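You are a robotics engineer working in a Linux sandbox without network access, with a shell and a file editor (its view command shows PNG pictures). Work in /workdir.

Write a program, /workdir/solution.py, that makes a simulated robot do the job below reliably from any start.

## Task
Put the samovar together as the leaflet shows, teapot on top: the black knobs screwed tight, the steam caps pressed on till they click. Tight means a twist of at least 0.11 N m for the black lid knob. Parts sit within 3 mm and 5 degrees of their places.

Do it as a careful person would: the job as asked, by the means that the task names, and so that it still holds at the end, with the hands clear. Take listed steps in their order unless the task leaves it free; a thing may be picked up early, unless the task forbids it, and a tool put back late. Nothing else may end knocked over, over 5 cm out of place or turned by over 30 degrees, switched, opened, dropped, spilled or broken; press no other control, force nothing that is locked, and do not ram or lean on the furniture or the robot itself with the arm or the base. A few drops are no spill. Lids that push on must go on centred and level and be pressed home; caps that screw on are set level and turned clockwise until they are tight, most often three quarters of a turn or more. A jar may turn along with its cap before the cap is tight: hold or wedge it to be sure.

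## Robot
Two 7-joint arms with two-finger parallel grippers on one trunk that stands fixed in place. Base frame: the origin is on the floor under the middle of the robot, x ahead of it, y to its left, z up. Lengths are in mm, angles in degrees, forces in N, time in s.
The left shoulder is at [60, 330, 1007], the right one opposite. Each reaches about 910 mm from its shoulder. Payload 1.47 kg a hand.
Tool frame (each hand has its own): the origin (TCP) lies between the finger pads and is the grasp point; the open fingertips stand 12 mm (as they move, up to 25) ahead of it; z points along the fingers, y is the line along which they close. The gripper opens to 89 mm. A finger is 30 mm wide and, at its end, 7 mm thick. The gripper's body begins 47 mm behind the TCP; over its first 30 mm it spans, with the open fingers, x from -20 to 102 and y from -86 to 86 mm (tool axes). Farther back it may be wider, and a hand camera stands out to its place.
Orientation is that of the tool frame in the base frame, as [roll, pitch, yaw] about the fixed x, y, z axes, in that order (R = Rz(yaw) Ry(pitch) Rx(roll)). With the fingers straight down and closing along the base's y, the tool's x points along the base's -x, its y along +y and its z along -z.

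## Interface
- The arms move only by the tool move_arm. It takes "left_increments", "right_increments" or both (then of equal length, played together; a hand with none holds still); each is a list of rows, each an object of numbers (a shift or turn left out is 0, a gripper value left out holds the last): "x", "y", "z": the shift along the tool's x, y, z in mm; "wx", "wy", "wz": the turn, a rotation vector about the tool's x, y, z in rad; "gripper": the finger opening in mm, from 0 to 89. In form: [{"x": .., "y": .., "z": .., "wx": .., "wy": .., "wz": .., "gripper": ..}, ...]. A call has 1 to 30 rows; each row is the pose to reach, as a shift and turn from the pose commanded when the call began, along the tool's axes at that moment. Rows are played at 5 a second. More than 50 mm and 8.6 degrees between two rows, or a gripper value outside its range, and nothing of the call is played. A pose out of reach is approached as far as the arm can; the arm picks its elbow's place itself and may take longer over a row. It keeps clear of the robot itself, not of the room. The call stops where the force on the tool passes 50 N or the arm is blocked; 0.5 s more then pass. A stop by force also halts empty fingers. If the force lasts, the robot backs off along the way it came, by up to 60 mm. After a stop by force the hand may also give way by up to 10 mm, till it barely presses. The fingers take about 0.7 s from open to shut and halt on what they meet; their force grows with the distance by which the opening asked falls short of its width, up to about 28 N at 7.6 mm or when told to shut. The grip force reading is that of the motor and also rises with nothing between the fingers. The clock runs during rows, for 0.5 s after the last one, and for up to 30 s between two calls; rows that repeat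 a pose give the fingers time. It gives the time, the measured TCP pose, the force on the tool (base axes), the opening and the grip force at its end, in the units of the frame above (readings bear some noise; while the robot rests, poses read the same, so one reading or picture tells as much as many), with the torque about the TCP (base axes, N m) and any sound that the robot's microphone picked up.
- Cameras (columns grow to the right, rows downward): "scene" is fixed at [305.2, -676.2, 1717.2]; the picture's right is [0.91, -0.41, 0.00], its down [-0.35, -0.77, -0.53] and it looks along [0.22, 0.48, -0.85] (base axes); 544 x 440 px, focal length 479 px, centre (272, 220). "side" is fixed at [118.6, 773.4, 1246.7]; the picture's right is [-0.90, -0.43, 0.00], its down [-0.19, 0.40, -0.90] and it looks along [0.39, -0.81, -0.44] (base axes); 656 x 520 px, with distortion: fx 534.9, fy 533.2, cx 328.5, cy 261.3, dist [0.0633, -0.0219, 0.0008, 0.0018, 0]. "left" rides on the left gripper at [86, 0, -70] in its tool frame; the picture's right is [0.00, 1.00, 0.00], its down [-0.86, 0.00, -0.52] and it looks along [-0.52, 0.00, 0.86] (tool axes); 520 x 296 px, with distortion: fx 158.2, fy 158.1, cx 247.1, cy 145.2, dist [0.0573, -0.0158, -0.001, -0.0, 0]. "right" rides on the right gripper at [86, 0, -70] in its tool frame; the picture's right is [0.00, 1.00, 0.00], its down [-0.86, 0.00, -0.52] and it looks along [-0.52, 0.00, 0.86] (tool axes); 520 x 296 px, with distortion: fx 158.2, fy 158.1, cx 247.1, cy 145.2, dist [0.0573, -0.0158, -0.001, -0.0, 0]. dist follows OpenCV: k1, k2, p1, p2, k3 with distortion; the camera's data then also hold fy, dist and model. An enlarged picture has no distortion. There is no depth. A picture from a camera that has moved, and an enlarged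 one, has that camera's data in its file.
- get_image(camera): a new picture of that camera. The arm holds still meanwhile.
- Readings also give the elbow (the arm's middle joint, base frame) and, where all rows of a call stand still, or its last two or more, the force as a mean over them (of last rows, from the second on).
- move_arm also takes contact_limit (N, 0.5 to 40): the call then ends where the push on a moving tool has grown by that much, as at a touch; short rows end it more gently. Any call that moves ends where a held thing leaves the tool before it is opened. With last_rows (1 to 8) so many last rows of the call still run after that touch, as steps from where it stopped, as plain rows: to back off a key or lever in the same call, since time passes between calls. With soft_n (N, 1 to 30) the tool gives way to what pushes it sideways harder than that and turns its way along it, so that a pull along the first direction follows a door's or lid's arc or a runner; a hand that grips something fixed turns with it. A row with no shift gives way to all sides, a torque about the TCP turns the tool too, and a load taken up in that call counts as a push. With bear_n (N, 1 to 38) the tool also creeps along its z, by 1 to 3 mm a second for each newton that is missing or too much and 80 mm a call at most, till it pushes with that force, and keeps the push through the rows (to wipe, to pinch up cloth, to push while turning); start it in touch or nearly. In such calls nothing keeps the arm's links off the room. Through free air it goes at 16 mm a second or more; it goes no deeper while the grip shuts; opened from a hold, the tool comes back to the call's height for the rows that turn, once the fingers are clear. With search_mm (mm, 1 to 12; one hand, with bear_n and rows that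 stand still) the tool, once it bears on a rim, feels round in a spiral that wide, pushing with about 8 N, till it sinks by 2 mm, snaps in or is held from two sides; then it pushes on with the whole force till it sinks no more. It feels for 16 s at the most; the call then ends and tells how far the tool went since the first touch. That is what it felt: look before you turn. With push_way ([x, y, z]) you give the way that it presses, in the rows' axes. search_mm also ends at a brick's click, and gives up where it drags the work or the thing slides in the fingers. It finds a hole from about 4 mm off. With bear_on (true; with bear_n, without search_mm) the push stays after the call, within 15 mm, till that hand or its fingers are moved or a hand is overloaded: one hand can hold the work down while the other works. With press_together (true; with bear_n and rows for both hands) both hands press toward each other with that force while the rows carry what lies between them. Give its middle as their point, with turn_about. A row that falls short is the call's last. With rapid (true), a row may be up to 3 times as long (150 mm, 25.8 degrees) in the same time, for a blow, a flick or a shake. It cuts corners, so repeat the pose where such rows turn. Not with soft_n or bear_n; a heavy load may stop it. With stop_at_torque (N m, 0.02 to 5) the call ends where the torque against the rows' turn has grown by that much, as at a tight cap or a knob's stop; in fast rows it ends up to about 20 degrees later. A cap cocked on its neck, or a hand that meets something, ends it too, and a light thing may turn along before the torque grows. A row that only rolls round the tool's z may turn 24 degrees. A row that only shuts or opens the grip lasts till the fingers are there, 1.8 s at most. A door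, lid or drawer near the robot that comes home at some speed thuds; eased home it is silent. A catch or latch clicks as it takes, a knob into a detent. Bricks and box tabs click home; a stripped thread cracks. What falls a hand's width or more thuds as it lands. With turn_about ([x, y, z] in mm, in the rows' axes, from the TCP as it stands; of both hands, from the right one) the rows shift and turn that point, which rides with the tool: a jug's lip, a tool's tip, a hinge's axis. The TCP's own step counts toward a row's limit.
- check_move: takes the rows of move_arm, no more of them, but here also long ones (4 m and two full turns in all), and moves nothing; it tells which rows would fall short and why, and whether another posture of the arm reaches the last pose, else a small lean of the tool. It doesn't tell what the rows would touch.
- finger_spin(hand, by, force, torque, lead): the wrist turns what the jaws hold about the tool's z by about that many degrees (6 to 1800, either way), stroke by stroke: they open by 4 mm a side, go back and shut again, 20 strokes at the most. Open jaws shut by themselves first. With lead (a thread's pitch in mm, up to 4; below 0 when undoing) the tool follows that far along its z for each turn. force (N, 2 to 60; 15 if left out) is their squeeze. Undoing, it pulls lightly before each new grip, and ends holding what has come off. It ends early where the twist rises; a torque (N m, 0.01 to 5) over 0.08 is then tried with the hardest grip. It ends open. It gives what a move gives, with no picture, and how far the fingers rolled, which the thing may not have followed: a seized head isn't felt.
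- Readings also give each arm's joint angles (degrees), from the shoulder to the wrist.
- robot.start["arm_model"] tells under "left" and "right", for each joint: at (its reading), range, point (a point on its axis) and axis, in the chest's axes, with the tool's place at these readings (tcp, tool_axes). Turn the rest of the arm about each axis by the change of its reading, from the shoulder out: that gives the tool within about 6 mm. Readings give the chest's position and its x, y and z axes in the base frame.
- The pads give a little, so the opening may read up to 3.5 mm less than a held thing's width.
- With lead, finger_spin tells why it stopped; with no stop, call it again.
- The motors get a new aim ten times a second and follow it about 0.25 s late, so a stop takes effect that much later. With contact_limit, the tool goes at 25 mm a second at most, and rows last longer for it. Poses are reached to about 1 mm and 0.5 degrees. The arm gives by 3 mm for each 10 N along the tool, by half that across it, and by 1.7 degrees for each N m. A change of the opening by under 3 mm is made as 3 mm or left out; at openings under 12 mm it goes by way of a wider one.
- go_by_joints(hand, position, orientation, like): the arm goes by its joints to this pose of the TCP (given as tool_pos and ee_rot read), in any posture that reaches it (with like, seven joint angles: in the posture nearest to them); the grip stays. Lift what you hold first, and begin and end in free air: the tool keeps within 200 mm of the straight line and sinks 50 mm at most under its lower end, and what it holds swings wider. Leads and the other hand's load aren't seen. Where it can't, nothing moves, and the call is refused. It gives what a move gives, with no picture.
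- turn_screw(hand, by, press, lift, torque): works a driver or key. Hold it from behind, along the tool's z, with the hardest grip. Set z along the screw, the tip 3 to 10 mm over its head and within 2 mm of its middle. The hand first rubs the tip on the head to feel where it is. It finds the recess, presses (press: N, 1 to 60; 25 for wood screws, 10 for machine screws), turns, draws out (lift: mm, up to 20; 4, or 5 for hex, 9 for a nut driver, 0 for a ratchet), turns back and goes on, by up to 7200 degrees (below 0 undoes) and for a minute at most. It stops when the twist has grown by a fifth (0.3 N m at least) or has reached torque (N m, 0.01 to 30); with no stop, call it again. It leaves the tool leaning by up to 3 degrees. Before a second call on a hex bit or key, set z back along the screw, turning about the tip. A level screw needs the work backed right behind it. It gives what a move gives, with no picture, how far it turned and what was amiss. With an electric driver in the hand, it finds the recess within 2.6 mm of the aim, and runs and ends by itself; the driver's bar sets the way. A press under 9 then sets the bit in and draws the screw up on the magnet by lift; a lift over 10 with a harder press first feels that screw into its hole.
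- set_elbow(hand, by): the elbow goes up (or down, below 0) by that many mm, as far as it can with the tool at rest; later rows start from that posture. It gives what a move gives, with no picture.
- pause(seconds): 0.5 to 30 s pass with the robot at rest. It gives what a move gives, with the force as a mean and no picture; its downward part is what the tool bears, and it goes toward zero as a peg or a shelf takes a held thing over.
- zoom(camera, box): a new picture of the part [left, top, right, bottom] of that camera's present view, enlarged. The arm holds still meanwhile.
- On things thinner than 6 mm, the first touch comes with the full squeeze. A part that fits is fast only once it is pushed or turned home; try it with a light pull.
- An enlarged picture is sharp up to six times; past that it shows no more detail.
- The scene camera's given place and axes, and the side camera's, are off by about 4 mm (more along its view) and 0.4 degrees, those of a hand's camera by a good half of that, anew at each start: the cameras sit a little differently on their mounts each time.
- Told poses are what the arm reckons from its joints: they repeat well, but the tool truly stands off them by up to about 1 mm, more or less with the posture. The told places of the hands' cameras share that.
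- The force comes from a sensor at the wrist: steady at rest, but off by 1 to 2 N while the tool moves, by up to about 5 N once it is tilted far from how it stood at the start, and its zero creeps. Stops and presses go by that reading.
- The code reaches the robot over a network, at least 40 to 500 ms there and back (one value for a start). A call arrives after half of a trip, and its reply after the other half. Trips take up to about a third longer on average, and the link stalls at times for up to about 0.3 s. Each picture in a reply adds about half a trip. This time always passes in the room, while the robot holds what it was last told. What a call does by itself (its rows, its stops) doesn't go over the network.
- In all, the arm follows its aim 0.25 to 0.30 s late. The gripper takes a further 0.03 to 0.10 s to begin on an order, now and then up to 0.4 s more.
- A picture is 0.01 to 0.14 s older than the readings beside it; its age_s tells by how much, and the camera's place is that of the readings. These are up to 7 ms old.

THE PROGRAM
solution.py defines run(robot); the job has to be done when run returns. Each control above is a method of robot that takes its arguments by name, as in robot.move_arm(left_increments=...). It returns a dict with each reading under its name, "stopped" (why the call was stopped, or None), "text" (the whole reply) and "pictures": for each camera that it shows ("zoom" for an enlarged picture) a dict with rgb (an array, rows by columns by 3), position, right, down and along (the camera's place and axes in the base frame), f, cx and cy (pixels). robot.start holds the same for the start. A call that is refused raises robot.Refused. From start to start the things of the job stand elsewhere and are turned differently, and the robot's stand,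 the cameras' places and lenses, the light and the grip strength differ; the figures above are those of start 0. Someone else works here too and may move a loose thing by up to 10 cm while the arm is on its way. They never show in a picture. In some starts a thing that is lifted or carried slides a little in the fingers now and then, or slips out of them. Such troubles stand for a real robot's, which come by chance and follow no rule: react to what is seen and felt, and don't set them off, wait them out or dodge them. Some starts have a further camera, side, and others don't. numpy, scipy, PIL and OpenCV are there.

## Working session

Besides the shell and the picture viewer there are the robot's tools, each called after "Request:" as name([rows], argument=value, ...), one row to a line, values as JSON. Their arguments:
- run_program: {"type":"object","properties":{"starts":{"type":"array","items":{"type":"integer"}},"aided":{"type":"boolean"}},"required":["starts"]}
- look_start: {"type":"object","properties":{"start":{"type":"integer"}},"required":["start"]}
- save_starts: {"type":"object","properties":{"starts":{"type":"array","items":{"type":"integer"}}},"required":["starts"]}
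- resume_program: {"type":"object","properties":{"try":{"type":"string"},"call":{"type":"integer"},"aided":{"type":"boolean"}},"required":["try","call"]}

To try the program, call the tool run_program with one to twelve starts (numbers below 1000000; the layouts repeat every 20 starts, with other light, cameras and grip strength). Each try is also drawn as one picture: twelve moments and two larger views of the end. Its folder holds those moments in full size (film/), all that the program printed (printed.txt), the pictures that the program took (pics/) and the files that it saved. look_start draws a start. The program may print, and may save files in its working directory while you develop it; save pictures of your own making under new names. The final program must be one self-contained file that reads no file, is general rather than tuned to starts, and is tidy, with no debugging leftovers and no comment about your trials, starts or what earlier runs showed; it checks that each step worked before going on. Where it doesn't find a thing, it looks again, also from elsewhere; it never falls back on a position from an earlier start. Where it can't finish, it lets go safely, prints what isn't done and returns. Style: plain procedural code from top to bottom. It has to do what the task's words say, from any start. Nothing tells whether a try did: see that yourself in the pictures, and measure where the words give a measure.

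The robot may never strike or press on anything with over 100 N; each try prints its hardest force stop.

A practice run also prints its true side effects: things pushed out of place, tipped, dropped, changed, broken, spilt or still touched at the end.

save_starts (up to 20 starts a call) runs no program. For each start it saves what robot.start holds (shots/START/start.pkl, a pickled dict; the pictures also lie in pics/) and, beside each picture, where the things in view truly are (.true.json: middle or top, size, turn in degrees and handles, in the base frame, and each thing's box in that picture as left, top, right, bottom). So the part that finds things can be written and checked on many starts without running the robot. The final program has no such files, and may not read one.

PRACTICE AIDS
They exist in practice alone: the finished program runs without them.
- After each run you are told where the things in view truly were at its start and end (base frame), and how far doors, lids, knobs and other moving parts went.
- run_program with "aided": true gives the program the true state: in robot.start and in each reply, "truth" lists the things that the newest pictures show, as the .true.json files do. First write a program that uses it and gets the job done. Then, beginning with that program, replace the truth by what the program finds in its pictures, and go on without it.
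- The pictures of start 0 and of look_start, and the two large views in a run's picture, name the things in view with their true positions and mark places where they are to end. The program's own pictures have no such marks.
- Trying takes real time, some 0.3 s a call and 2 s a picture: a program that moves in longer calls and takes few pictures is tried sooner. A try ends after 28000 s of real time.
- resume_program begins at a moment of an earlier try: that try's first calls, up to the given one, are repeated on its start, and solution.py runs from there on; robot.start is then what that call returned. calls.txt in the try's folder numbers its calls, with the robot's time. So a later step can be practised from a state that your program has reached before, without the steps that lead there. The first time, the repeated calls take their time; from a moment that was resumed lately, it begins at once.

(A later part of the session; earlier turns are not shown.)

```bash
cd /workdir; cat dev/c_fit.py dev/d_arm.py
```

```text
# ---------------------------------------------------------------- fitting shapes to pictures

def project(view, points):
    """Pixel places (column, row) of points, and their depths."""
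    local = place(inverse(view["camera"]), points)
    depth = local[..., 2]
    x, y = local[..., 0] / np.maximum(depth, 1), local[..., 1] / np.maximum(depth, 1)
    if view.get("dist") is not None:
        k1, k2, p1, p2, _ = view["dist"]
        square = np.minimum(x * x + y * y, 4)
        radial = 1 + k1 * square + k2 * square ** 2
        x, y = (x * radial + 2 * p1 * x * y + p2 * (square + 2 * x * x),
                y * radial + p1 * (square + 2 * y * y) + 2 * p2 * x * y)
    return np.stack([view["cx"] + view["f"] * x, view["cy"] + view.get("fy", view["f"]) * y], -1) - 0.5, depth


def in_picture(view, pixels, margin=0):
    rows, columns = view["rgb"].shape[:2]
    return ((pixels >= margin) & (pixels <= np.array([columns, rows]) - 1 - margin)).all(-1)


def sample(image, pixels):
    flat = pixels.reshape(-1, 2).astype(np.float32)
    flat = np.vstack([flat, np.zeros((-len(flat) % 512, 2), np.float32)]).reshape(-1, 512, 2)
    values = cv2.remap(image, flat, None, cv2.INTER_LINEAR)
    return values.reshape(-1, *image.shape[2:])[:pixels[..., 0].size].reshape(pixels.shape[:-1] + image.shape[2:])


def slopes(view):
    """The picture's colour slopes along its columns and rows, in units of its grain."""
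    if "slopes" not in view:
        image = cv2.GaussianBlur(np.sqrt(view["rgb"].astype(np.float32) + 8), (0, 0), 1.0)
        both = cv2.Sobel(image, cv2.CV_32F, 1, 0), cv2.Sobel(image, cv2.CV_32F, 0, 1)
        grain = max(float(np.percentile(np.linalg.norm(both[0], axis=2), 40)), 0.12)
        view["slopes"] = both[0] / grain, both[1] / grain
    return view["slopes"]


def edge_strength(view, pixels, normals):
    """How clearly (0 to 1) an edge with the given normal runs through each pixel."""
    by_column, by_row = (sample(image, pixels) for image in slopes(view))
    across = np.linalg.norm(by_column * normals[..., :1] + by_row * normals[..., 1:], axis=-1)
    along = np.linalg.norm(by_row * normals[..., :1] - by_column * normals[..., 1:], axis=-1)
    return np.maximum(across - along, 0)


def edges_in_view(view, solids, pose, screens=(), spacing=5.0):
    """The visible edge points of solids at a pose (own frame), with their pixels and picture normals."""
    back = inverse(pose)
    eye = place(back, view["camera"][:3, 3])
    middle = solids[0]["at"][:3, 3] + [0, 0, bounds(solids[0])[1][2]]
    points, ways = visible_edges(solids, eye, spacing * length(eye - middle) / view["f"], posed(screens, back))
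    pixels, depth = project(view, place(pose, points))
    way = project(view, place(pose, points + 0.2 * ways))[0] - pixels
    size = np.linalg.norm(way, axis=1)
    keep = (depth > 20) & (size > 0.04 * view["f"] / np.maximum(depth, 20)) & in_picture(view, pixels, 3)
    return points[keep], pixels[keep], (way[:, ::-1] * [1, -1])[keep] / size[keep, None]


def match_edges(view, pixels, normals, reach):
    """For each expected edge pixel, the offset along its normal of the edge in the picture, and a weight."""
    offsets = np.arange(-reach, reach + 0.25, 0.5)
    spots = pixels[:, None] + offsets[:, None] * normals[:, None]
    along = normals[:, None, ::-1] * [1, -1]
    strength = sum(edge_strength(view, spots + step * along, normals[:, None]) for step in (-1.5, 0, 1.5)) / 3
    middle = strength[:, 1:-1]
    peaks = (middle >= strength[:, :-2]) & (middle > strength[:, 2:])
    merit = peaks * middle / (middle + 4) * np.exp(-(offsets[1:-1] / reach) ** 2)
    best, each = merit.argmax(1) + 1, np.arange(len(pixels))
    before, top, after = strength[each, best - 1], strength[each, best], strength[each, best + 1]
    fine = (0.25 * (before - after) / np.minimum(before - 2 * top + after, -1e-6)).clip(-0.25, 0.25)
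    return offsets[best] + fine, (merit.max(1) > 0) * top ** 2 / (top ** 2 + 9)


def best_slide(view, pixels, normals, reach):
    """The slide in the picture, up to reach pixels, that lays the expected edges on real ones; and its merit."""
    if "edge maps" not in view:
        rows, columns = view["rgb"].shape[:2]
        grid = np.stack(np.meshgrid(np.arange(columns), np.arange(rows)), -1)
        maps = [edge_strength(view, grid, np.array([np.cos(angle), np.sin(angle)], np.float32))
                for angle in np.arange(8) * np.pi / 8]
        view["edge maps"] = [cv2.GaussianBlur(each ** 2 / (each ** 2 + 16), (0, 0), 1.2) for each in maps]
    reach = int(reach) + 1
    maps = [np.pad(each, reach) for each in view["edge maps"]]
    kinds = np.round(np.arctan2(normals[:, 1], normals[:, 0]) / (np.pi / 8)).astype(int) % 8
    total = np.zeros((2 * reach + 1, 2 * reach + 1), np.float32)
    for kind, (column, row) in zip(kinds, np.round(pixels).astype(int)):
        total += maps[kind][row:row + 2 * reach + 1, column:column + 2 * reach + 1]
    row, column = np.unravel_index(total.argmax(), total.shape)
    return np.array([column, row]) - reach, total.max() / max(len(pixels), 30)


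def adjust(views, solids, poses_of, freedom, screens=(), reaches=(7, 5, 3.5, 2.5, 2.5)):
    """Find the values for which poses_of(values), one pose of the solids for each view, lays them on their
    edges. freedom: how far from zero each value is likely to be. Gives the values and the share of edges found."""
    freedom = np.array(freedom, float)
    nudges = np.diag(freedom)[freedom > 0]
    scaled, share = np.zeros(len(nudges)), 0.0
    for reach in reaches:
        poses = poses_of(scaled @ nudges)
        nudged = [poses_of(scaled @ nudges + 0.01 * nudge) for nudge in nudges]
        effects, offsets, weights = [], [], []
        for index, view in enumerate(views):
            points, pixels, normals = edges_in_view(view, solids, poses[index], screens)
            if len(points) < 12:
                continue
            offset, weight = match_edges(view, pixels, normals, reach)
            slides = np.array([project(view, place(each[index], points))[0] - pixels for each in nudged])
            effects.append((slides * normals).sum(2).T * 100)
            offsets.append(offset)
            weights.append(weight)
        if not effects:
            return scaled @ nudges, 0.0
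        effect, offset, weight = np.vstack(effects), np.concatenate(offsets), np.concatenate(weights)
        step = np.zeros(len(nudges))
        for _ in range(6):
            trust = weight / (1 + ((offset - effect @ step) / (0.3 * reach)) ** 2) ** 2 / 4
            step = np.linalg.solve(effect.T @ (effect * trust[:, None]) + np.eye(len(step)),
                                   effect.T @ (offset * trust) - scaled)
        scaled = scaled + step
        share = float((weight * (abs(offset - effect @ step) < 1.3)).mean())
    return scaled @ nudges, share


def fit(view, solids, pose, freedom, screens=(), search=0.0, about=None):
    """Lay solids on their edges in a picture. freedom: how far the pose may be off along and about the axes of
    the frame about; search: how far (mm) to look round first. Gives the pose and the share of edges found."""
    about = shift(*pose[:3, 3]) if about is None else about
    first = np.zeros(6)

    def varied(step):
        return about @ moved(np.eye(4), first + step) @ inverse(about) @ pose

    if search:
        points, pixels, normals = edges_in_view(view, solids, pose, screens)
        if len(points) < 12:
            return pose, 0.0
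        middle = place(pose, points.mean(0))
        pixel, depth = project(view, middle)
        slide = best_slide(view, pixels, normals, search * view["f"] / depth)[0]
        effect = (project(view, middle + (about[:3, :3] * freedom[:3]).T * 0.01)[0] - pixel).T * 100
        first[:3] = np.linalg.solve(effect.T @ effect + np.eye(3) * 0.1, effect.T @ slide) * freedom[:3]
    step, share = adjust([view], solids, lambda values: [varied(values)], freedom, screens)
    return varied(step), share


def fit_mount(views, boiler, screens=()):
    """From views of the boiler from several sides: how the camera really sits on its mount, and the boiler."""
    cameras = [view["camera"] for view in views]
    found = [fit(view, BOILER, boiler, (5, 5, 2, 0, 0, 1), screens, search=12)[0] for view in views]

    def poses_of(values):
        mount, pose = moved(np.eye(4), values[:6]), moved(boiler, np.r_[values[6:9], 0, 0, values[9]])
        return [camera @ inverse(camera @ mount) @ shift(*slack) @ pose
                for camera, slack in zip(cameras, values[10:].reshape(-1, 3))]

    freedom = np.r_[[2.5] * 3, [0.25] * 3, 20, 20, 5, 3, [0.3] * (3 * len(views))]
    rough = np.zeros(len(freedom))
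    marks = [(0, 0, 175), (-110, 0, 100), (0, 0, 100)]

    def misses(values):
        poses = poses_of(np.r_[values * freedom[:10], rough[10:]])
        pixels = [project(view, place(pose, marks))[0] - project(view, place(seen, marks))[0]
                  for view, pose, seen in zip(views, poses, found)]
        return np.r_[np.ravel(pixels) / 2, values]

    rough[:10] = least_squares(misses, np.zeros(10), loss="soft_l1").x * freedom[:10]
    step, share = adjust(views, BOILER, lambda values: poses_of(rough + values), freedom, screens)
    values = rough + step
    return moved(np.eye(4), values[:6]), moved(boiler, np.r_[values[6:9], 0, 0, values[9]]), share


# ---------------------------------------------------------------- the arms

HANDS = ("left", "right")
UP = np.array([0.0, 0.0, 1.0])
UPPER_ARM, FOREARM, WRIST_OFFSET, HAND_LENGTH = 297.7, 351.2, 76.0, 247.0
SHORTEST, LONGEST = 215.0, 638.0
WIDEST = 89.0

cell = SimpleNamespace()


class Trouble(Exception):
    """A step did not go as planned."""


def downward(azimuth, tilt=0.0):
    """The fingers down, the camera toward the azimuth; a positive tilt raises the camera."""
    return turn(z=azimuth) @ turn(x=180) @ turn(y=tilt)


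def raised(pose, height):
    return shift(z=height) @ pose


def fingertip(opening):
    return float(np.interp(opening, [0, 15, 30, 50, 70, 89], [24.5, 25.6, 25.2, 23.0, 18.8, 12.4]))


def note(reply):
    for hand, arm in cell.arms.items():
        arm.pose = shift(*reply[hand + "_tool_pos"])
        arm.pose[:3, :3] = Rotation.from_euler("xyz", reply[hand + "_ee_rot"], degrees=True).as_matrix()
        arm.opening = reply[hand + "_opening"]
        arm.force = np.array(reply.get(hand + "_mean force", reply[hand + "_contact_force"]), float)
        arm.torque = np.array(reply[hand + "_torque"], float)
    cell.heard += str(reply.get("heard") or "")
    return reply


def between(start, end, stride=40.0, angle=8.0):
    step = difference(start, end)
    count = max(1, int(np.ceil(max(length(step[:3]) / stride, length(step[3:]) / angle))))
    return [moved(start, step * (index + 1) / count) for index in range(count)]


def play(arm, corners, stride=40.0, opening=None, **options):
    """Send the tool straight from pose to pose, until something stops it. Gives the last reply."""
    poses = [pose for start, end in zip([arm.aim] + corners, corners) for pose in between(start, end, stride)]
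    for first in range(0, len(poses), 20):
        rows = []
        for pose in poses[first:first + 20]:
            step = difference(np.eye(4), inverse(arm.aim) @ pose)
            rows.append(dict(zip(("x", "y", "z", "wx", "wy", "wz"), np.r_[step[:3], np.radians(step[3:])].tolist())))
            if opening is not None:
                rows[-1]["gripper"] = float(opening)
        reply = note(cell.robot.move_arm(**{arm.hand + "_increments": rows}, **options))
        miss = difference(pose, arm.pose)
        if reply["stopped"]:
            arm.aim = arm.pose
            break
        if "contact_limit" in options:
            arm.aim = pose
        else:
            arm.aim = moved(pose, 0.4 * miss) if abs(miss).max() < 1.2 else arm.pose
    return reply


def glide(arm, *corners, **options):
    """A move through free air."""
    reply = play(arm, [*corners, corners[-1]], **options)
    if not reply["stopped"] and 1.5 < abs(difference(corners[-1], arm.pose)).max() < 15:
        reply = play(arm, [corners[-1]] * 2)
    if reply["stopped"] or abs(difference(corners[-1], arm.pose)).max() > 4:
        raise Trouble(f"the {arm.hand} hand did not arrive: {reply['stopped'] or 'it fell short'}")


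def fingers(arm, opening):
    rows = [{"gripper": float(min(opening, WIDEST))}]
    return note(cell.robot.move_arm(**{arm.hand + "_increments": rows}))


# ---------------------------------------------------------------- reach and room

def posture(arm, pose):
    """The wrist's distance from the shoulder, its roll and bend, and places along the wrist and forearm."""
    axis = pose[:3, 2]
    flange = pose[:3, 3] - HAND_LENGTH * axis
    side = flange - arm.shoulder - ((flange - arm.shoulder) @ axis) * axis
    side /= length(side)
    wrist = flange - WRIST_OFFSET * side
    span = length(wrist - arm.shoulder)
    way = (wrist - arm.shoulder) / span
    rise = (UP - way[2] * way) / length(UP - way[2] * way)
    along = (UPPER_ARM ** 2 - FOREARM ** 2 + span ** 2) / (2 * span)
    elbow = arm.shoulder + along * way + np.sqrt(max(UPPER_ARM ** 2 - along ** 2, 0)) * rise
    roll = np.degrees(np.arccos(np.clip(side @ pose[:3, 0], -1, 1)))
    bend = np.degrees(np.arctan2((wrist - elbow) @ side, (wrist - elbow) @ axis))
    return span, roll, bend, np.vstack([flange, np.linspace(wrist, elbow, 8)])


def strain(arm, pose):
    """What a pose costs the arm: nothing in the middle of its range, endless outside it."""
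    span, roll, bend, _ = posture(arm, pose)
    if not SHORTEST <= span <= LONGEST or roll > 163 or bend < 5 or pose[0, 3] < 170:
        return np.inf
    return max(span - 570, 0) / 12 + max(290 - span, 0) / 12 + max(roll - 130, 0) / 6 + max(35 - bend, 0) / 5


def hand_boxes(opening):
    """The gripper in the tool frame, as boxes (x, y and z from and to) and how far each is rounded out."""
    tip, half = fingertip(opening), opening / 2
    finger = [(-15, 15, half, half + 7, tip - 40, tip, 0),
              (-8, 8, half + 7, half + 12, tip - 40, tip - 9, 0),
              (-18, 18, half + 2, half + 24, tip - 56, tip - 38, 0),
              (-8, 8, 12, min(88, half + 54), -92, tip - 52, 0)]
    body = [(-24, 24, -56, 56, -80, -47, 0), (-38, 38, -45, 45, -155, -80, 0), (-57, -30, -20, 20, -120, -80, 0),
            (38, 85, -20, 20, -130, -90, 0), (93, 93, -12, 12, -85, -85, 20), (0, 0, 0, 0, -255, -190, 45)]
    return np.array(finger + [(a, b, -d, -c, *rest) for a, b, c, d, *rest in finger] + body, float)


def box_gap(pose, boxes, balls):
    """How far the boxes at a pose are from the nearest of the balls (x, y, z, radius), up to 30 mm."""
    low, high, rounding = boxes[:, 0:6:2], boxes[:, 1:6:2], boxes[:, 6]
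    local = (balls[:, :3] - pose[:3, 3]) @ pose[:3, :3]
    near = ((local > low.min(0) - 50) & (local < high.max(0) + 50)).all(1)
    beyond = np.maximum(low - local[near, None], local[near, None] - high)
    gaps = np.linalg.norm(beyond.clip(0), axis=2) + beyond.max(2).clip(None, 0) - rounding - balls[near, 3:]
    return gaps.min(initial=30.0)


def table_gap(pose, boxes):
    heights = np.minimum(boxes[:, 0:6:2] * pose[2, :3], boxes[:, 1:6:2] * pose[2, :3]).sum(1) - boxes[:, 6]
    return pose[2, 3] + heights.min() - cell.table


def part_box(name):
    return np.r_[np.column_stack([CLOUDS[name].min(0), CLOUDS[name].max(0)]).ravel(), 0][None]


def balls_of(name, pose, radius=0.0):
    return np.column_stack([place(pose, CLOUDS[name]), np.full(len(CLOUDS[name]), radius)])


def others(*without):
    return [thing for thing in cell.things if thing.pose is not None and all(thing is not each for each in without)]


def scenery(*without):
    """Small balls all over what stands about; larger ones where its place is known less well."""
    balls = [balls_of(thing.name, thing.pose, 0 if thing.fitted else 6) for thing in others(*without)]
    return np.vstack(balls + [np.zeros((1, 4))])


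def arm_gap(arm, pose, opening, balls):
    joints = posture(arm, pose)[3]
    tall = balls[balls[:, 2] > joints[:, 2].min() - 100]
    forearm = np.linalg.norm(tall[:, None, :3] - joints, axis=2).min(initial=200) - 62
    return min(box_gap(pose, hand_boxes(opening), balls), forearm)


def free_gap(arm, pose, opening, balls):
    """How far the arm and its load are from the table and the balls."""
    gaps = [arm_gap(arm, pose, opening, balls), table_gap(pose, hand_boxes(opening))]
    if arm.load:
        box = part_box(arm.load.name)
        gaps += [box_gap(pose @ arm.hold, box, balls), table_gap(pose @ arm.hold, box)]
    return min(gaps)


# ---------------------------------------------------------------- travelling

def to_polar(arm, pose):
    """Distance and heading from the shoulder, height, and the tool's spin and lean as seen from there."""
    offset = pose[:3, 3] - arm.shoulder
    local = turn(z=-bearing(offset)) @ pose @ turn(x=180)
    swing = np.cross(UP, local[:3, 2])
    swing *= lean(local) / max(length(swing), 1e-9)
    return np.r_[length(offset[:2]), bearing(offset), pose[2, 3], bearing((turn(*-swing) @ local)[:3, 0]), swing[:2]]


def from_polar(arm, values):
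    """The pose for such values, drawn in or pushed out to where the arm reaches."""
    distance, heading, height, spin = values[:4]
    for _ in range(6):
        pose = (shift(*arm.shoulder[:2], height) @ turn(z=heading) @ shift(x=distance) @ turn(*values[4:])
                @ downward(spin))
        span = posture(arm, pose)[0]
        if SHORTEST <= span <= LONGEST:
            break
        distance += np.clip(span, SHORTEST + 2, LONGEST - 2) - span
    return pose


def routes(arm, goal):
    """Ways to a goal round the shoulder: the low ones first, then higher ones and ones nearer the robot."""
    ends = to_polar(arm, arm.pose), to_polar(arm, goal)
    lowest = min(end[2] for end in ends)
    for height in [lowest] + [level for level in cell.table + np.arange(110, 520, 45) if level > lowest + 15]:
        for distance in (np.inf, 480, 340):
            over = [np.r_[end[:2], max(end[2], height), end[3:]] for end in ends]
            near = [np.r_[min(end[0], distance), end[1:]] for end in over]
            corners = [ends[0], over[0], near[0], near[1], over[1], ends[1]]
            poses = []
            for start, end in zip(corners, corners[1:]):
                step = end - start
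                far = length([step[0], np.radians(step[1]) * max(start[0], end[0]), step[2]])
                count = int(np.ceil(max(far / 32, length([step[1] + step[3], *step[4:]]) / 7) - 0.01))
                poses += [from_polar(arm, start + step * (index + 1) / count) for index in range(count)]
            yield poses[:-1] + [goal]


def travel(arm, goal, opening=None):
    """Bring the tool to a pose on a way that keeps clear of everything; the other arm makes room first."""
    for other in cell.arms.values():
        if other is not arm and cell.working is other:
            park(other)
    cell.working = arm
    balls, wide = scenery(arm.load), max(arm.opening, opening or 0)
    wanted = min(25, *(free_gap(arm, end, wide, balls) - 1 for end in (arm.pose, goal)))
    best, best_gap = None, min(wanted, 8) - 3
    for poses in routes(arm, goal):
        gap = wanted
        for pose in poses[:-1]:
            gap = min(gap, free_gap(arm, pose, wide, balls)) if posture(arm, pose)[0] < LONGEST + 3 else -np.inf
            if gap <= best_gap:
                break
        if gap > best_gap:
            best, best_gap = poses, gap
        if gap == wanted:
            break
    if best is None:
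        raise Trouble(f"there is no free way for the {arm.hand} hand")
    glide(arm, *best, opening=opening)


def park(arm):
    side = np.sign(arm.shoulder[1])
    travel(arm, shift(arm.shoulder[0] + 190, arm.shoulder[1] + side * 190, cell.table + 360) @ downward(side * 130))
    cell.working = None
```

```bash
cd /workdir; cat dev/e_look.py dev/f_plan.py
```

```text
# ---------------------------------------------------------------- looking

def camera_pose(picture):
    pose = shift(*picture["position"])
    pose[:3, :3] = np.column_stack([picture["right"], picture["down"], picture["along"]])
    pose[:3, :3] = Rotation.from_matrix(pose[:3, :3]).as_matrix()
    return pose


def look_at(arm, points, margin=12.0):
    """An enlarged picture from a hand's camera that takes in the points."""
    whole = dict(arm.lens, camera=arm.pose @ arm.mount)
    pixels, depth = project(whole, points)
    size = np.array(whole["rgb"].shape[1::-1], float)
    border = margin * whole["f"] / max(np.median(depth), 50)
    low, high = (pixels.min(0) - border).clip(0, size), (pixels.max(0) + border).clip(0, size)
    half = size / 2 * np.clip(((high - low) / size).max(), 1 / 6, 0.9)
    middle = ((low + high) / 2).clip(half, size - half)
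    box = [int(round(edge)) for edge in (*(middle - half), *(middle + half))]
    return dict(cell.robot.zoom(camera=arm.hand, box=box)["pictures"]["zoom"], camera=whole["camera"])


def screens(arm, *without):
    """What may stand between a hand's camera and the things that it looks at."""
    result = [block("grey", box[0:2], box[2:4], box[4:6], arm.pose) for box in hand_boxes(arm.opening)[:9]]
    for thing in others(*without):
        result += posed(SHAPES[thing.name], arm.pose @ arm.hold if thing is arm.load else thing.pose)
    return result


def viewpoint(point, azimuth, slant, distance, tilt=0.0):
    """The tool pose whose camera sees a point from an azimuth, slanted off the vertical."""
    eye = shift(*point) @ turn(z=azimuth) @ turn(y=slant) @ shift(z=distance)
    return shift(*eye[:3, 3]) @ downward(azimuth, tilt) @ shift(-86, 0, 70)


def calibrate(arm):
    """Look at the boiler from all sides to learn how the hand's camera sits, and where the boiler is."""
    boiler, views, balls = cell.boiler, [], scenery()
    middle = place(boiler.pose, [0, 0, 165])
    heading = bearing(middle - arm.shoulder)
    for spin, slant, distance, tilt in ((-145, 50, 230, -30), (-100, 5, 200, 30), (-50, 35, 230, -20), (0, 0, 200, 35),
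                                        (45, 10, 290, 0), (95, 45, 230, -25), (140, 0, 200, 25)):
        poses = [viewpoint(middle, heading + spin, slant - lack, distance, tilt * scale + lack)
                 for scale in (1, 0.6, 0.2) for lack in (0, 12, -12)]
        poses = [pose for pose in poses if strain(arm, pose) < np.inf and free_gap(arm, pose, WIDEST, balls) > 20]
        if poses:
            travel(arm, poses[0], WIDEST)
            views.append(look_at(arm, place(boiler.pose, CLOUDS["boiler"][CLOUDS["boiler"][:, 2] > 60]), 5))
    correction, pose, share = fit_mount(views, boiler.pose)
    if len(views) < 4 or share < 0.4:
        raise Trouble(f"the {arm.hand} camera did not get a good look at the boiler")
    arm.mount, boiler.pose, cell.table = arm.mount @ correction, pose, pose[2, 3]


# ---------------------------------------------------------------- choosing a hand and a grip

ROUND = 24
TILTS = (0, 8, -8, 16, -16, 24, -24, 32, -32, 40)


def pinch(contact, width, depth, azimuths=(0,), tilts=TILTS, offset=0):
    """Where the pads take a part, how far apart, how much lower they reach, how the hand may stand, and how far
    from their middle they take it."""
    return SimpleNamespace(**locals())


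def part(title, symmetry, *pinches):
    """symmetry: the part looks the same after 1 / symmetry of a turn."""
    return SimpleNamespace(**locals())


PARTS = {
    "plug": part("tap plug", 2, pinch((0, 0, 47), 35.7, 12, (90,))),
    "pan": part("ash pan", 1, pinch((54, 0, 9.6), 16.5, 7, (180,), (62,)),
                pinch((-8, 0, 11), 50.6, 7.5, (0, 180), (0, 12, -12, 24))),
    "tube": part("fire tube", ROUND, pinch((0, 0, 132), 44, 18)),
    "basket": part("charcoal basket", ROUND, pinch((0, 0, 108), 42.6, 4.5)),
    "lid": part("samovar lid", 2, pinch((0, 0, 23), 52, 9, range(0, 180, 15))),
    "knob": part("lid knob", ROUND, pinch((0, 0, 19), 23, 8, offset=7)),
    "cap": part("steam cap", ROUND, pinch((0, 0, 8), 16, 5.5)),
    "crown": part("teapot crown", ROUND, pinch((0, 0, 49), 85, 12)),
    "teapot": part("teapot", 1, pinch((0, 0, 59), 55, 5, range(0, 360, 15))),
    "strainer": part("tea strainer", ROUND, pinch((0, 0, 40), 53, 4.5)),
    "teapot lid": part("teapot lid", ROUND, pinch((0, 0, 22), 16, 7.5)),
}


def alike(name, pose):
    """The poses in which a part looks as it does at this one."""
    count = PARTS[name].symmetry
    return [pose @ turn(z=index * 360 / count) for index in range(count)]


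def make_grip(name, spot, azimuth, tilt):
    """The tool's pose in a part's frame, at the part and drawn back to look at it."""
    sine, cosine = abs(np.sin(np.radians(tilt))), np.cos(np.radians(tilt))
    inward = min(15, spot.depth / max(2 * sine, 1e-6))
    overlap = (spot.depth - inward * sine) / cosine
    pose = (shift(*spot.contact) @ downward(azimuth, tilt)
            @ shift(np.sign(tilt) * (15 - inward) or spot.offset, 0, overlap - fingertip(spot.width)))
    near = backed(pose, spot.depth + 14)
    over = raised(near, max(HEIGHTS[name] + 22 - place(near, [0, 0, fingertip(spot.width)])[2], 0))
    return SimpleNamespace(pose=pose, near=near, over=over, contact=np.array(spot.contact, float), width=spot.width,
                           wide=min(spot.width + 16, WIDEST), slack=min(spot.width + 7, WIDEST))


def grips(name):
    """The ways to hold a part that keep the rest of the hand off it, each with its cost."""
    for spot in PARTS[name].pinches:
        for tilt in spot.tilts:
            for azimuth in spot.azimuths:
                grip = make_grip(name, spot, azimuth, tilt)
                if all(box_gap(grip.pose, hand_boxes(spot.width + slack), balls_of(name, np.eye(4))) > gap
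                       for slack, gap in ((6, 1.5), (16, 3))):
                    yield abs(tilt) / 5, grip


def backed(pose, distance):
    return pose @ shift(z=-distance)


def drawn_out(goal, pose, distance):
    return shift(*(goal.way * distance)) @ pose


def peeking(goal, tool):
    """The tool moved on past a goal, so that its camera sees that behind a wide load."""
    return shift(*(-goal.peek * tool[:2, 0] / length(tool[:2, 0]))) @ tool


def crowding(arm, poses, opening, balls):
    """What it costs to have the hand so near to other things."""
    if min(table_gap(pose, hand_boxes(opening)) for pose in poses) < 1:
        return np.inf
    gap = 14
    for pose in poses:
        gap = min(gap, arm_gap(arm, pose, opening, balls))
        if gap < 1:
            return np.inf
    return (14 - gap) ** 2 / 8


def cheapest(options, further, patience=5):
    """Of (cost, item) pairs the best one, once further(item) -> (cost, result) is added."""
    best = np.inf, None
    for cost, item in sorted(options, key=lambda option: option[0]):
        if cost >= best[0] or patience == 0:
            break
        more, result = further(item)
        patience -= more < np.inf
        if cost + more < best[0]:
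            best = cost + more, result
    return best


def start_stations(pose, grip):
    return [pose @ grip.pose, pose @ grip.near, pose @ grip.over, raised(pose @ grip.pose, 30)]


def end_stations(goal, pose, grip):
    way_in = [drawn_out(goal, pose, distance) @ grip.pose for distance in np.linspace(0, goal.entry + 15, 3)]
    return way_in + [pose @ grip.near, backed(pose @ grip.near, 25), peeking(goal, way_in[-1])]


def best_start(arm, name, standing, grip, balls):
    """The cheapest way to take a thing with a grip: its cost, and the thing's pose as the grip sees it."""
    options = [(max(strain(arm, tool) for tool in start_stations(pose, grip)), pose)
               for pose in alike(name, standing)]
    return cheapest(options, lambda pose: (crowding(arm, start_stations(pose, grip), grip.wide, balls), pose))


def best_end(arm, name, goal, grip, balls):
    """The cheapest way to bring a part to a goal with a grip: its cost, and the part's pose there."""
    def cost(pose):
        astray = 0 if goal.side is None else abs(wrap(bearing((pose @ grip.pose)[:3, 0]) - goal.side))
        return max(strain(arm, tool) for tool in end_stations(goal, pose, grip)) + (astray / 12) ** 2

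    def room(pose):
        if box_gap(drawn_out(goal, pose, goal.entry + 15), part_box(name), balls) < 5:
            return np.inf, pose
        return crowding(arm, end_stations(goal, pose, grip), grip.slack, balls), pose

    return cheapest([(cost(pose), pose) for pose in alike(name, goal.pose)], room)


def ways_home(name, goal, balls):
    """The hands and grips that can bring a part to a goal, each with its cost and the part's pose there."""
    ways = []
    for cost, grip in grips(name):
        for arm in cell.arms.values():
            more, end = best_end(arm, name, goal, grip, balls)
            if end is not None:
                ways.append((cost + more, SimpleNamespace(arm=arm, grip=grip, goal=goal, end=end)))
    return ways


def best_move(thing, pose, ways, balls):
    """The best of those ways for a thing that stands at a pose, or None."""
    def rate(way):
        cost, start = best_start(way.arm, thing.name, pose, way.grip, balls)
        return cost, SimpleNamespace(thing=thing, start=start, **vars(way))

    return cheapest(ways, rate)[1]


def spot_goal(pose):
    return SimpleNamespace(pose=pose, entry=0, way=UP, side=None, peek=0)


def free_spots(thing, facing, near, balls):
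    """Poses on the table, turned like facing, with room round them; those next to a point come first."""
    low = balls[balls[:, 2] < cell.table + HEIGHTS[thing.name] + 60]
    taken = cKDTree(low[:, :2])
    grid = np.stack(np.meshgrid(np.arange(-300, 301, 20), np.arange(-400, 401, 20)), -1).reshape(-1, 2)
    tried = []
    for spot in near[:2] + grid[np.argsort(np.linalg.norm(grid, axis=1))]:
        pose = shift(*spot, cell.table) @ turn(z=bearing(facing[:3, 0]))
        foot = place(pose, CLOUDS[thing.name][::7])[:, :2]
        if (all(length(spot - other) > 25 for other in tried) and cell.top.find_simplex(spot) >= 0
                and taken.query(foot)[0].min() > 24 and taken.query(spot)[0] > 30):
            tried.append(spot)
            yield pose


def moves_home(thing, goal, balls):
    """The move that takes a thing to its goal, or two with a stop on the table between them, or none."""
    ways = ways_home(thing.name, goal, balls)
    direct = best_move(thing, thing.pose, ways, balls)
    if direct or not ways:
        return [direct] if direct else []
    for spot in islice(free_spots(thing, goal.pose, drawn_out(goal, goal.pose, goal.entry + 30)[:3, 3], balls), 40):
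        second = best_move(thing, spot, ways, balls)
        first = second and best_move(thing, thing.pose, ways_home(thing.name, spot_goal(spot), balls), balls)
        if first:
            return [first, second]
    return []


def room_left(moves, balls):
    """How far the balls are from the hands and their loads at the ends of such moves."""
    gaps = []
    for move in moves:
        tools = start_stations(move.start, move.grip) + end_stations(move.goal, move.end, move.grip)
        gaps += [arm_gap(move.arm, tool, move.grip.wide, balls) for tool in tools]
        gaps += [box_gap(tool @ inverse(move.grip.pose), part_box(move.thing.name), balls) for tool in tools[4:7]]
    return min(gaps)


def move_aside(thing, moves):
    """A move that takes a thing out of the way of those moves, or None."""
    balls = scenery(thing)
    spots = (spot for spot in free_spots(thing, thing.pose, thing.pose[:3, 3], balls)
             if room_left(moves, balls_of(thing.name, spot)) > 28)
    for spot in islice(spots, 12):
        move = best_move(thing, thing.pose, ways_home(thing.name, spot_goal(spot), balls), balls)
        if move:
            return move
    return None


def next_move(thing, goal):
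    """What to move now so that a thing gets to its goal: itself, or another part that is in the way."""
    moves = moves_home(thing, goal, scenery(thing))
    if moves:
        return moves[0]
    loose = [other for other in others(thing) if other.name in PARTS and not other.fitted]
    moves = moves_home(thing, goal, scenery(thing, *loose))
    gaps = [room_left(moves, balls_of(other.name, other.pose, 6)) if moves else np.inf for other in loose]
    for index in np.argsort(gaps):
        aside = gaps[index] < 20 and move_aside(loose[index], moves)
        if aside:
            return aside
    raise Trouble("no hand can bring it to its place")
```

```bash
cd /workdir; cat dev/h_work.py dev/i_fasten.py dev/y_job.py
```

```text
# ---------------------------------------------------------------- taking and putting

NUDGES = ((0, 0), (0, 0), (1, 0), (-1, 0), (0, 1), (0, -1), (1.4, 1.4), (-1.4, -1.4), (1.4, -1.4), (-1.4, 1.4))


def locate(arm, thing):
    """Look closely at a loose thing and correct its pose. Tells whether it was there."""
    view = look_at(arm, place(thing.pose, CLOUDS[thing.name]), 16)
    spin = 0 if PARTS[thing.name].symmetry == ROUND else 4
    pose, share = fit(view, SHAPES[thing.name], thing.pose, (6, 6, 0.3, 0, 0, spin), screens(arm, thing), search=14)
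    if share > 0.45:
        thing.pose = pose
    return share > 0.45


def check_hold(arm):
    """See how the load sits between the fingers."""
    name, pose = arm.load.name, arm.pose @ arm.hold
    view = look_at(arm, place(pose, CLOUDS[name]), 12)
    about = arm.pose @ shift(*place(arm.hold, arm.grip.contact))
    best, best_share = pose, 0.0
    for swing in (0, 8, -8, 18, -18):
        guess = about @ turn(y=swing) @ inverse(about) @ pose
        found, share = fit(view, SHAPES[name], guess, (2, 0.5, 2, 0.7, 4, 2), screens(arm, arm.load), 9, about)
        if share > best_share:
            best, best_share = found, share
        if share > 0.58:
            break
    if best_share < 0.38:
        raise Trouble("it is not in the fingers as it should be")
    arm.hold = inverse(arm.pose) @ best


def pick_up(move):
    arm, thing, grip = move.arm, move.thing, move.grip
    thing.pose = move.start
    travel(arm, thing.pose @ grip.over, grip.wide)
    if not locate(arm, thing):
        thing.missing = True
        raise Trouble("it is not where it was")
    glide(arm, thing.pose @ grip.over, thing.pose @ grip.near)
    if play(arm, [thing.pose @ grip.pose] * 2, contact_limit=3)["stopped"]:
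        raise Trouble("the fingers met something")
    fingers(arm, 0)
    if not -5 < arm.opening - grip.width < 2:
        raise Trouble("the fingers did not close on it")
    arm.load, arm.grip, arm.hold = thing, grip, inverse(arm.pose) @ thing.pose
    arm.hold[1, 3] -= place(arm.hold, grip.contact)[1]
    glide(arm, raised(arm.aim, 30))
    check_hold(arm)


def let_go(arm):
    arm.load.pose, grip = arm.pose @ arm.hold, arm.grip
    fingers(arm, grip.slack)
    arm.load = None
    glide(arm, backed(arm.aim, length(grip.near[:3, 3] - grip.pose[:3, 3]) + 25))


def set_down(arm, pose):
    travel(arm, raised(pose, 22) @ inverse(arm.hold))
    check_hold(arm)
    glide(arm, raised(pose, 8) @ inverse(arm.hold))
    play(arm, [raised(pose, -5) @ inverse(arm.hold)], 5, contact_limit=2)
    thing = arm.load
    let_go(arm)
    thing.pose = shift(*thing.pose[:2, 3], cell.table) @ turn(z=bearing(thing.pose[:3, 0]))


def sight(arm, goal):
    """Look at the parts that are to take the load and correct their poses. Gives the correction."""
    guides = [thing for thing in cell.things if thing.fitted and thing.name in goal.guides]
    about = shift(*goal.mouth)
    solids = [item for thing in guides for item in posed(SHAPES[thing.name], inverse(about) @ thing.pose)]
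    view = look_at(arm, place(about, ring(goal.span, 0, 10)), 6)
    spin = 3 if "lid" in goal.guides else 0
    pose, share = fit(view, solids, about, (2, 2, 0.6, 0, 0, spin), screens(arm, *guides), search=5)
    if share < 0.35:
        raise Trouble("the samovar is not where it was")
    drift = pose @ inverse(about)
    for thing in guides:
        thing.pose = raised(drift @ thing.pose, -drift[2, 3])
    goal.mouth = np.r_[pose[:2, 3], goal.mouth[2]]
    return drift


def shortfall(arm, goal, seat):
    """How far the load still is from home."""
    return ((arm.pose @ arm.hold)[:3, 3] - seat[:3, 3]) @ goal.way


def slide_home(arm, goal, seat):
    """Line the load up before its seat and slide it in; where it catches, look again and try a little to the side.
    Gives the seat as it was seen."""
    def tool(distance, aside=(0, 0)):
        across = np.column_stack([(1, 0, 0), np.cross(goal.way, (1, 0, 0))]) @ aside
        return shift(*across) @ drawn_out(goal, seat, distance) @ inverse(arm.hold)

    height = seat[2, 3]
    travel(arm, peeking(goal, tool(goal.entry + 15)))
    for nudge in NUDGES:
        seat = sight(arm, goal) @ raised(seat, height - seat[2, 3])
        if goal.peek:
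            glide(arm, tool(goal.entry + 15))
        check_hold(arm)
        glide(arm, tool(goal.entry + 8, nudge), tool(goal.entry + 3, nudge))
        for force in (4, 8):
            play(arm, [tool(-6, nudge)], 8, contact_limit=force)
            if abs(shortfall(arm, goal, seat) - goal.proud) > 1.5:
                check_hold(arm)
            print('   shortfall %.1f'%shortfall(arm, goal, seat), nudge, force)
            if shortfall(arm, goal, seat) < goal.proud + 1.8:
                return seat
            if shortfall(arm, goal, seat) > goal.entry - 4:
                break
        clear = drawn_out(goal, arm.aim, goal.entry + 15 - shortfall(arm, goal, seat))
        glide(arm, clear, peeking(goal, clear))
    raise Trouble("it does not slide home")


def inspect(arm, thing, seat):
    """See that a part sits as it should now that the fingers are off it."""
    view = look_at(arm, place(seat, CLOUDS[thing.name]))
    spin = 0 if PARTS[thing.name].symmetry == ROUND else 3
    pose, share = fit(view, SHAPES[thing.name], seat, (2, 2, 1.5, 1, 1, spin), screens(arm, thing), search=5)
    error = difference(seat, pose)
    thing.pose = moved(seat, error * [1, 1, 0, 0, 0, 1])
    if share < 0.35 or length(error[:3]) > 3 or length(error[3:]) > 4:
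        thing.missing = share < 0.35
        raise Trouble("it does not sit right")


# ---------------------------------------------------------------- screwing and pressing

TIGHT = 0.16
PITCH = 1.0


def swung(pose, point, angle):
    """The pose turned about the upright axis through a point."""
    return shift(*point) @ turn(z=angle) @ shift(*-point) @ pose


def swing_room(arm, point, sense):
    """How far the hand can swing round a knob one way before the fingers get near the chimney."""
    cloud = np.vstack([place(thing.pose, surface(SHAPES[thing.name], 2)) for thing in others() if thing.fitted])
    near = cloud[np.linalg.norm(cloud - point, axis=1) < 110]
    balls = np.column_stack([near, np.zeros(len(near))])
    for angle in range(4, 68, 4):
        poses = [raised(swung(arm.aim, point, sense * angle), height) for height in (0, -3)]
        if any(strain(arm, pose) == np.inf or arm_gap(arm, pose, opening, balls) < 2
               for pose in poses for opening in (arm.grip.width, arm.grip.slack)):
            break
    return sense * (angle - 4)


def screw_tight(arm):
    """Turn the knob in the fingers clockwise, stroke by stroke, until the wrist feels that it is tight."""
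    def stroke(start, end, press):
        angles = np.linspace(start, end, int(abs(end - start) / 8) + 2)[1:]
        depths = press + (turned + (start - angles).clip(0)) * PITCH / 360
        return [swung(raised(middle, -depth), point, each) for each, depth in zip(angles, depths)]

    middle, point = arm.pose, (arm.pose @ arm.hold)[:3, 3]
    first, last = swing_room(arm, point, 1), swing_room(arm, point, -1)
    angle, turned, snug, unloaded = 0.0, 0.0, False, arm.torque[2]
    while turned < 1500 and first - last > 10:
        if angle - last < 2:
            fingers(arm, arm.grip.slack)
            glide(arm, *stroke(angle, first, 0))
            angle, unloaded = first, arm.torque[2]
            fingers(arm, 0)
            if abs(arm.opening - arm.grip.width) > 4:
                raise Trouble("it left the fingers")
        if snug:
            play(arm, stroke(angle, angle - 3, 0) * 2)
        else:
            snug = bool(play(arm, stroke(angle, last, 0.4), stop_at_torque=0.05)["stopped"])
        now = difference(middle, arm.pose)[5]
        angle, turned = now, turned + angle - now
        if snug: print('   turned %.0f angle %.0f'%(turned,angle),first,last,arm.pose[:3,3],arm.force,arm.torque,unloaded)
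        if arm.torque[2] - unloaded >= TIGHT:
            arm.hold = inverse(arm.pose) @ shift(*point[:2], point[2] - turned * PITCH / 360) @ turn(z=now)
            return
    raise Trouble("it does not get tight")


def square_lid(arm, goal):
    """Tightening a knob turns the lid a little: lead it back by that knob."""
    lid = fitted("lid")
    square = shift(*lid.pose[:3, 3]) @ turn(z=bearing(cell.boiler.pose[:3, 0]))
    for _ in range(3):
        fingers(arm, arm.grip.slack)
        sight(arm, goal)
        back = square @ inverse(lid.pose)
        if abs(bearing(back[:3, 0])) < 1.2:
            return
        fingers(arm, 0)
        play(arm, [back @ arm.aim] * 3)
        for thing in cell.things:
            if thing.fitted and thing.name in goal.guides:
                thing.pose = back @ thing.pose


def press_on(arm, seat):
    """Press the cap in the fingers home; failing that, press it with the shut fingertips."""
    play(arm, [raised(seat, -9) @ inverse(arm.hold)], 1.5, contact_limit=24)
    play(arm, [raised(arm.pose, 1)])


# ---------------------------------------------------------------- the job

def step(name, host, seat, entry, guides, mouth, span, side=None, way=UP, peek=0, proud=0):
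    """A part and what it sits on. In that host's frame: its seat, how far it slides to get there, the parts that
    lead it in, where and how widely to look at those, the side for the camera and the way back out; then how far
    to move on to see past it, and how far it stands proud until it is fastened."""
    return SimpleNamespace(**locals())


ON_LID, CHIMNEY = ("lid", "knob", "cap"), ("tube", "basket")
LEAFLET = [
    step("plug", "boiler", TAP_AT @ shift(z=75.6) @ turn(z=90), 24, ("boiler",), (-108, 0, 95), 30, side=180),
    step("pan", "boiler", shift(0, -34.4, 13.2) @ turn(z=-90), 84, ("boiler",), (0, -53, 22), 40, way=(0, -1, 0)),
    step("tube", "boiler", shift(z=70), 105, ("boiler",), (0, 0, 140), 50),
    step("basket", "tube", shift(z=45), 100, ("tube",), (0, 0, 145), 30),
    step("lid", "boiler", shift(z=168), 59, CHIMNEY, (0, 0, 227), 28, peek=75),
    *[step("knob", "lid", stud @ shift(z=10.5), 11, ON_LID, (0, 0, 15), 66, bearing(stud[:2, 3]), proud=3.8)
      for stud in STUDS],
    *[step("cap", "lid", vent @ shift(z=10.5), 9, ON_LID, (0, 0, 15), 66, bearing(vent[:2, 3]), proud=3.5)
      for vent in VENTS],
    step("crown", "lid", shift(z=30), 29, CHIMNEY, (0, 0, 55), 28, peek=35),
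    step("teapot", "crown", shift(z=36) @ turn(z=90), 14, ("crown",), (0, 0, 45), 45),
    step("strainer", "teapot", shift(z=29), 34, ("teapot",), (0, 0, 55), 42),
    step("teapot lid", "strainer", shift(z=37), 7, ("teapot", "strainer"), (0, 0, 35), 42),
]


def fitted(name):
    return next(thing for thing in cell.things if thing.name == name and thing.fitted)


def goal_of(task):
    """A step in the base frame."""
    host = fitted(task.host).pose
    goal = SimpleNamespace(**vars(task))
    goal.pose, goal.mouth, goal.way = host @ task.seat, place(host, task.mouth), host[:3, :3] @ task.way
    if task.name == "lid":
        goal.pose[:2, 3] = goal.mouth[:2] = fitted("tube").pose[:2, 3]
    if task.name == "teapot":
        goal.pose[:3, :3] = (cell.boiler.pose @ task.seat)[:3, :3]
    if task.side is not None:
        goal.side = task.side + bearing(host[:3, 0])
    return goal


def mount_part(move):
    """Put the part in the fingers in its place and fasten it."""
    arm, thing, goal = move.arm, move.thing, move.goal
    cell.heard = ""
    seat = slide_home(arm, goal, move.end)
    if thing.name == "knob":
        screw_tight(arm)
        thing.pose, thing.fitted = seat, True
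        arm.hold = inverse(arm.pose) @ seat
        square_lid(arm, goal)
        seat = thing.pose
    if thing.name == "cap":
        press_on(arm, seat)
        print('   heard', cell.heard)
    let_go(arm)
    inspect(arm, thing, seat)
    thing.fitted = True


def set_up(robot):
    start = robot.start
    cell.robot, cell.things, cell.working, cell.table, cell.heard = robot, [], None, 740.0, ""
    cell.arms = {hand: SimpleNamespace(hand=hand, load=None, hold=None) for hand in HANDS}
    note(start)
    for hand, arm in cell.arms.items():
        arm.shoulder = np.array(start["chest position"]) + start["arm_model"][hand]["point"][0]
        arm.aim, arm.lens = arm.pose, start["pictures"][hand]
        arm.mount = inverse(arm.pose) @ camera_pose(arm.lens)
```

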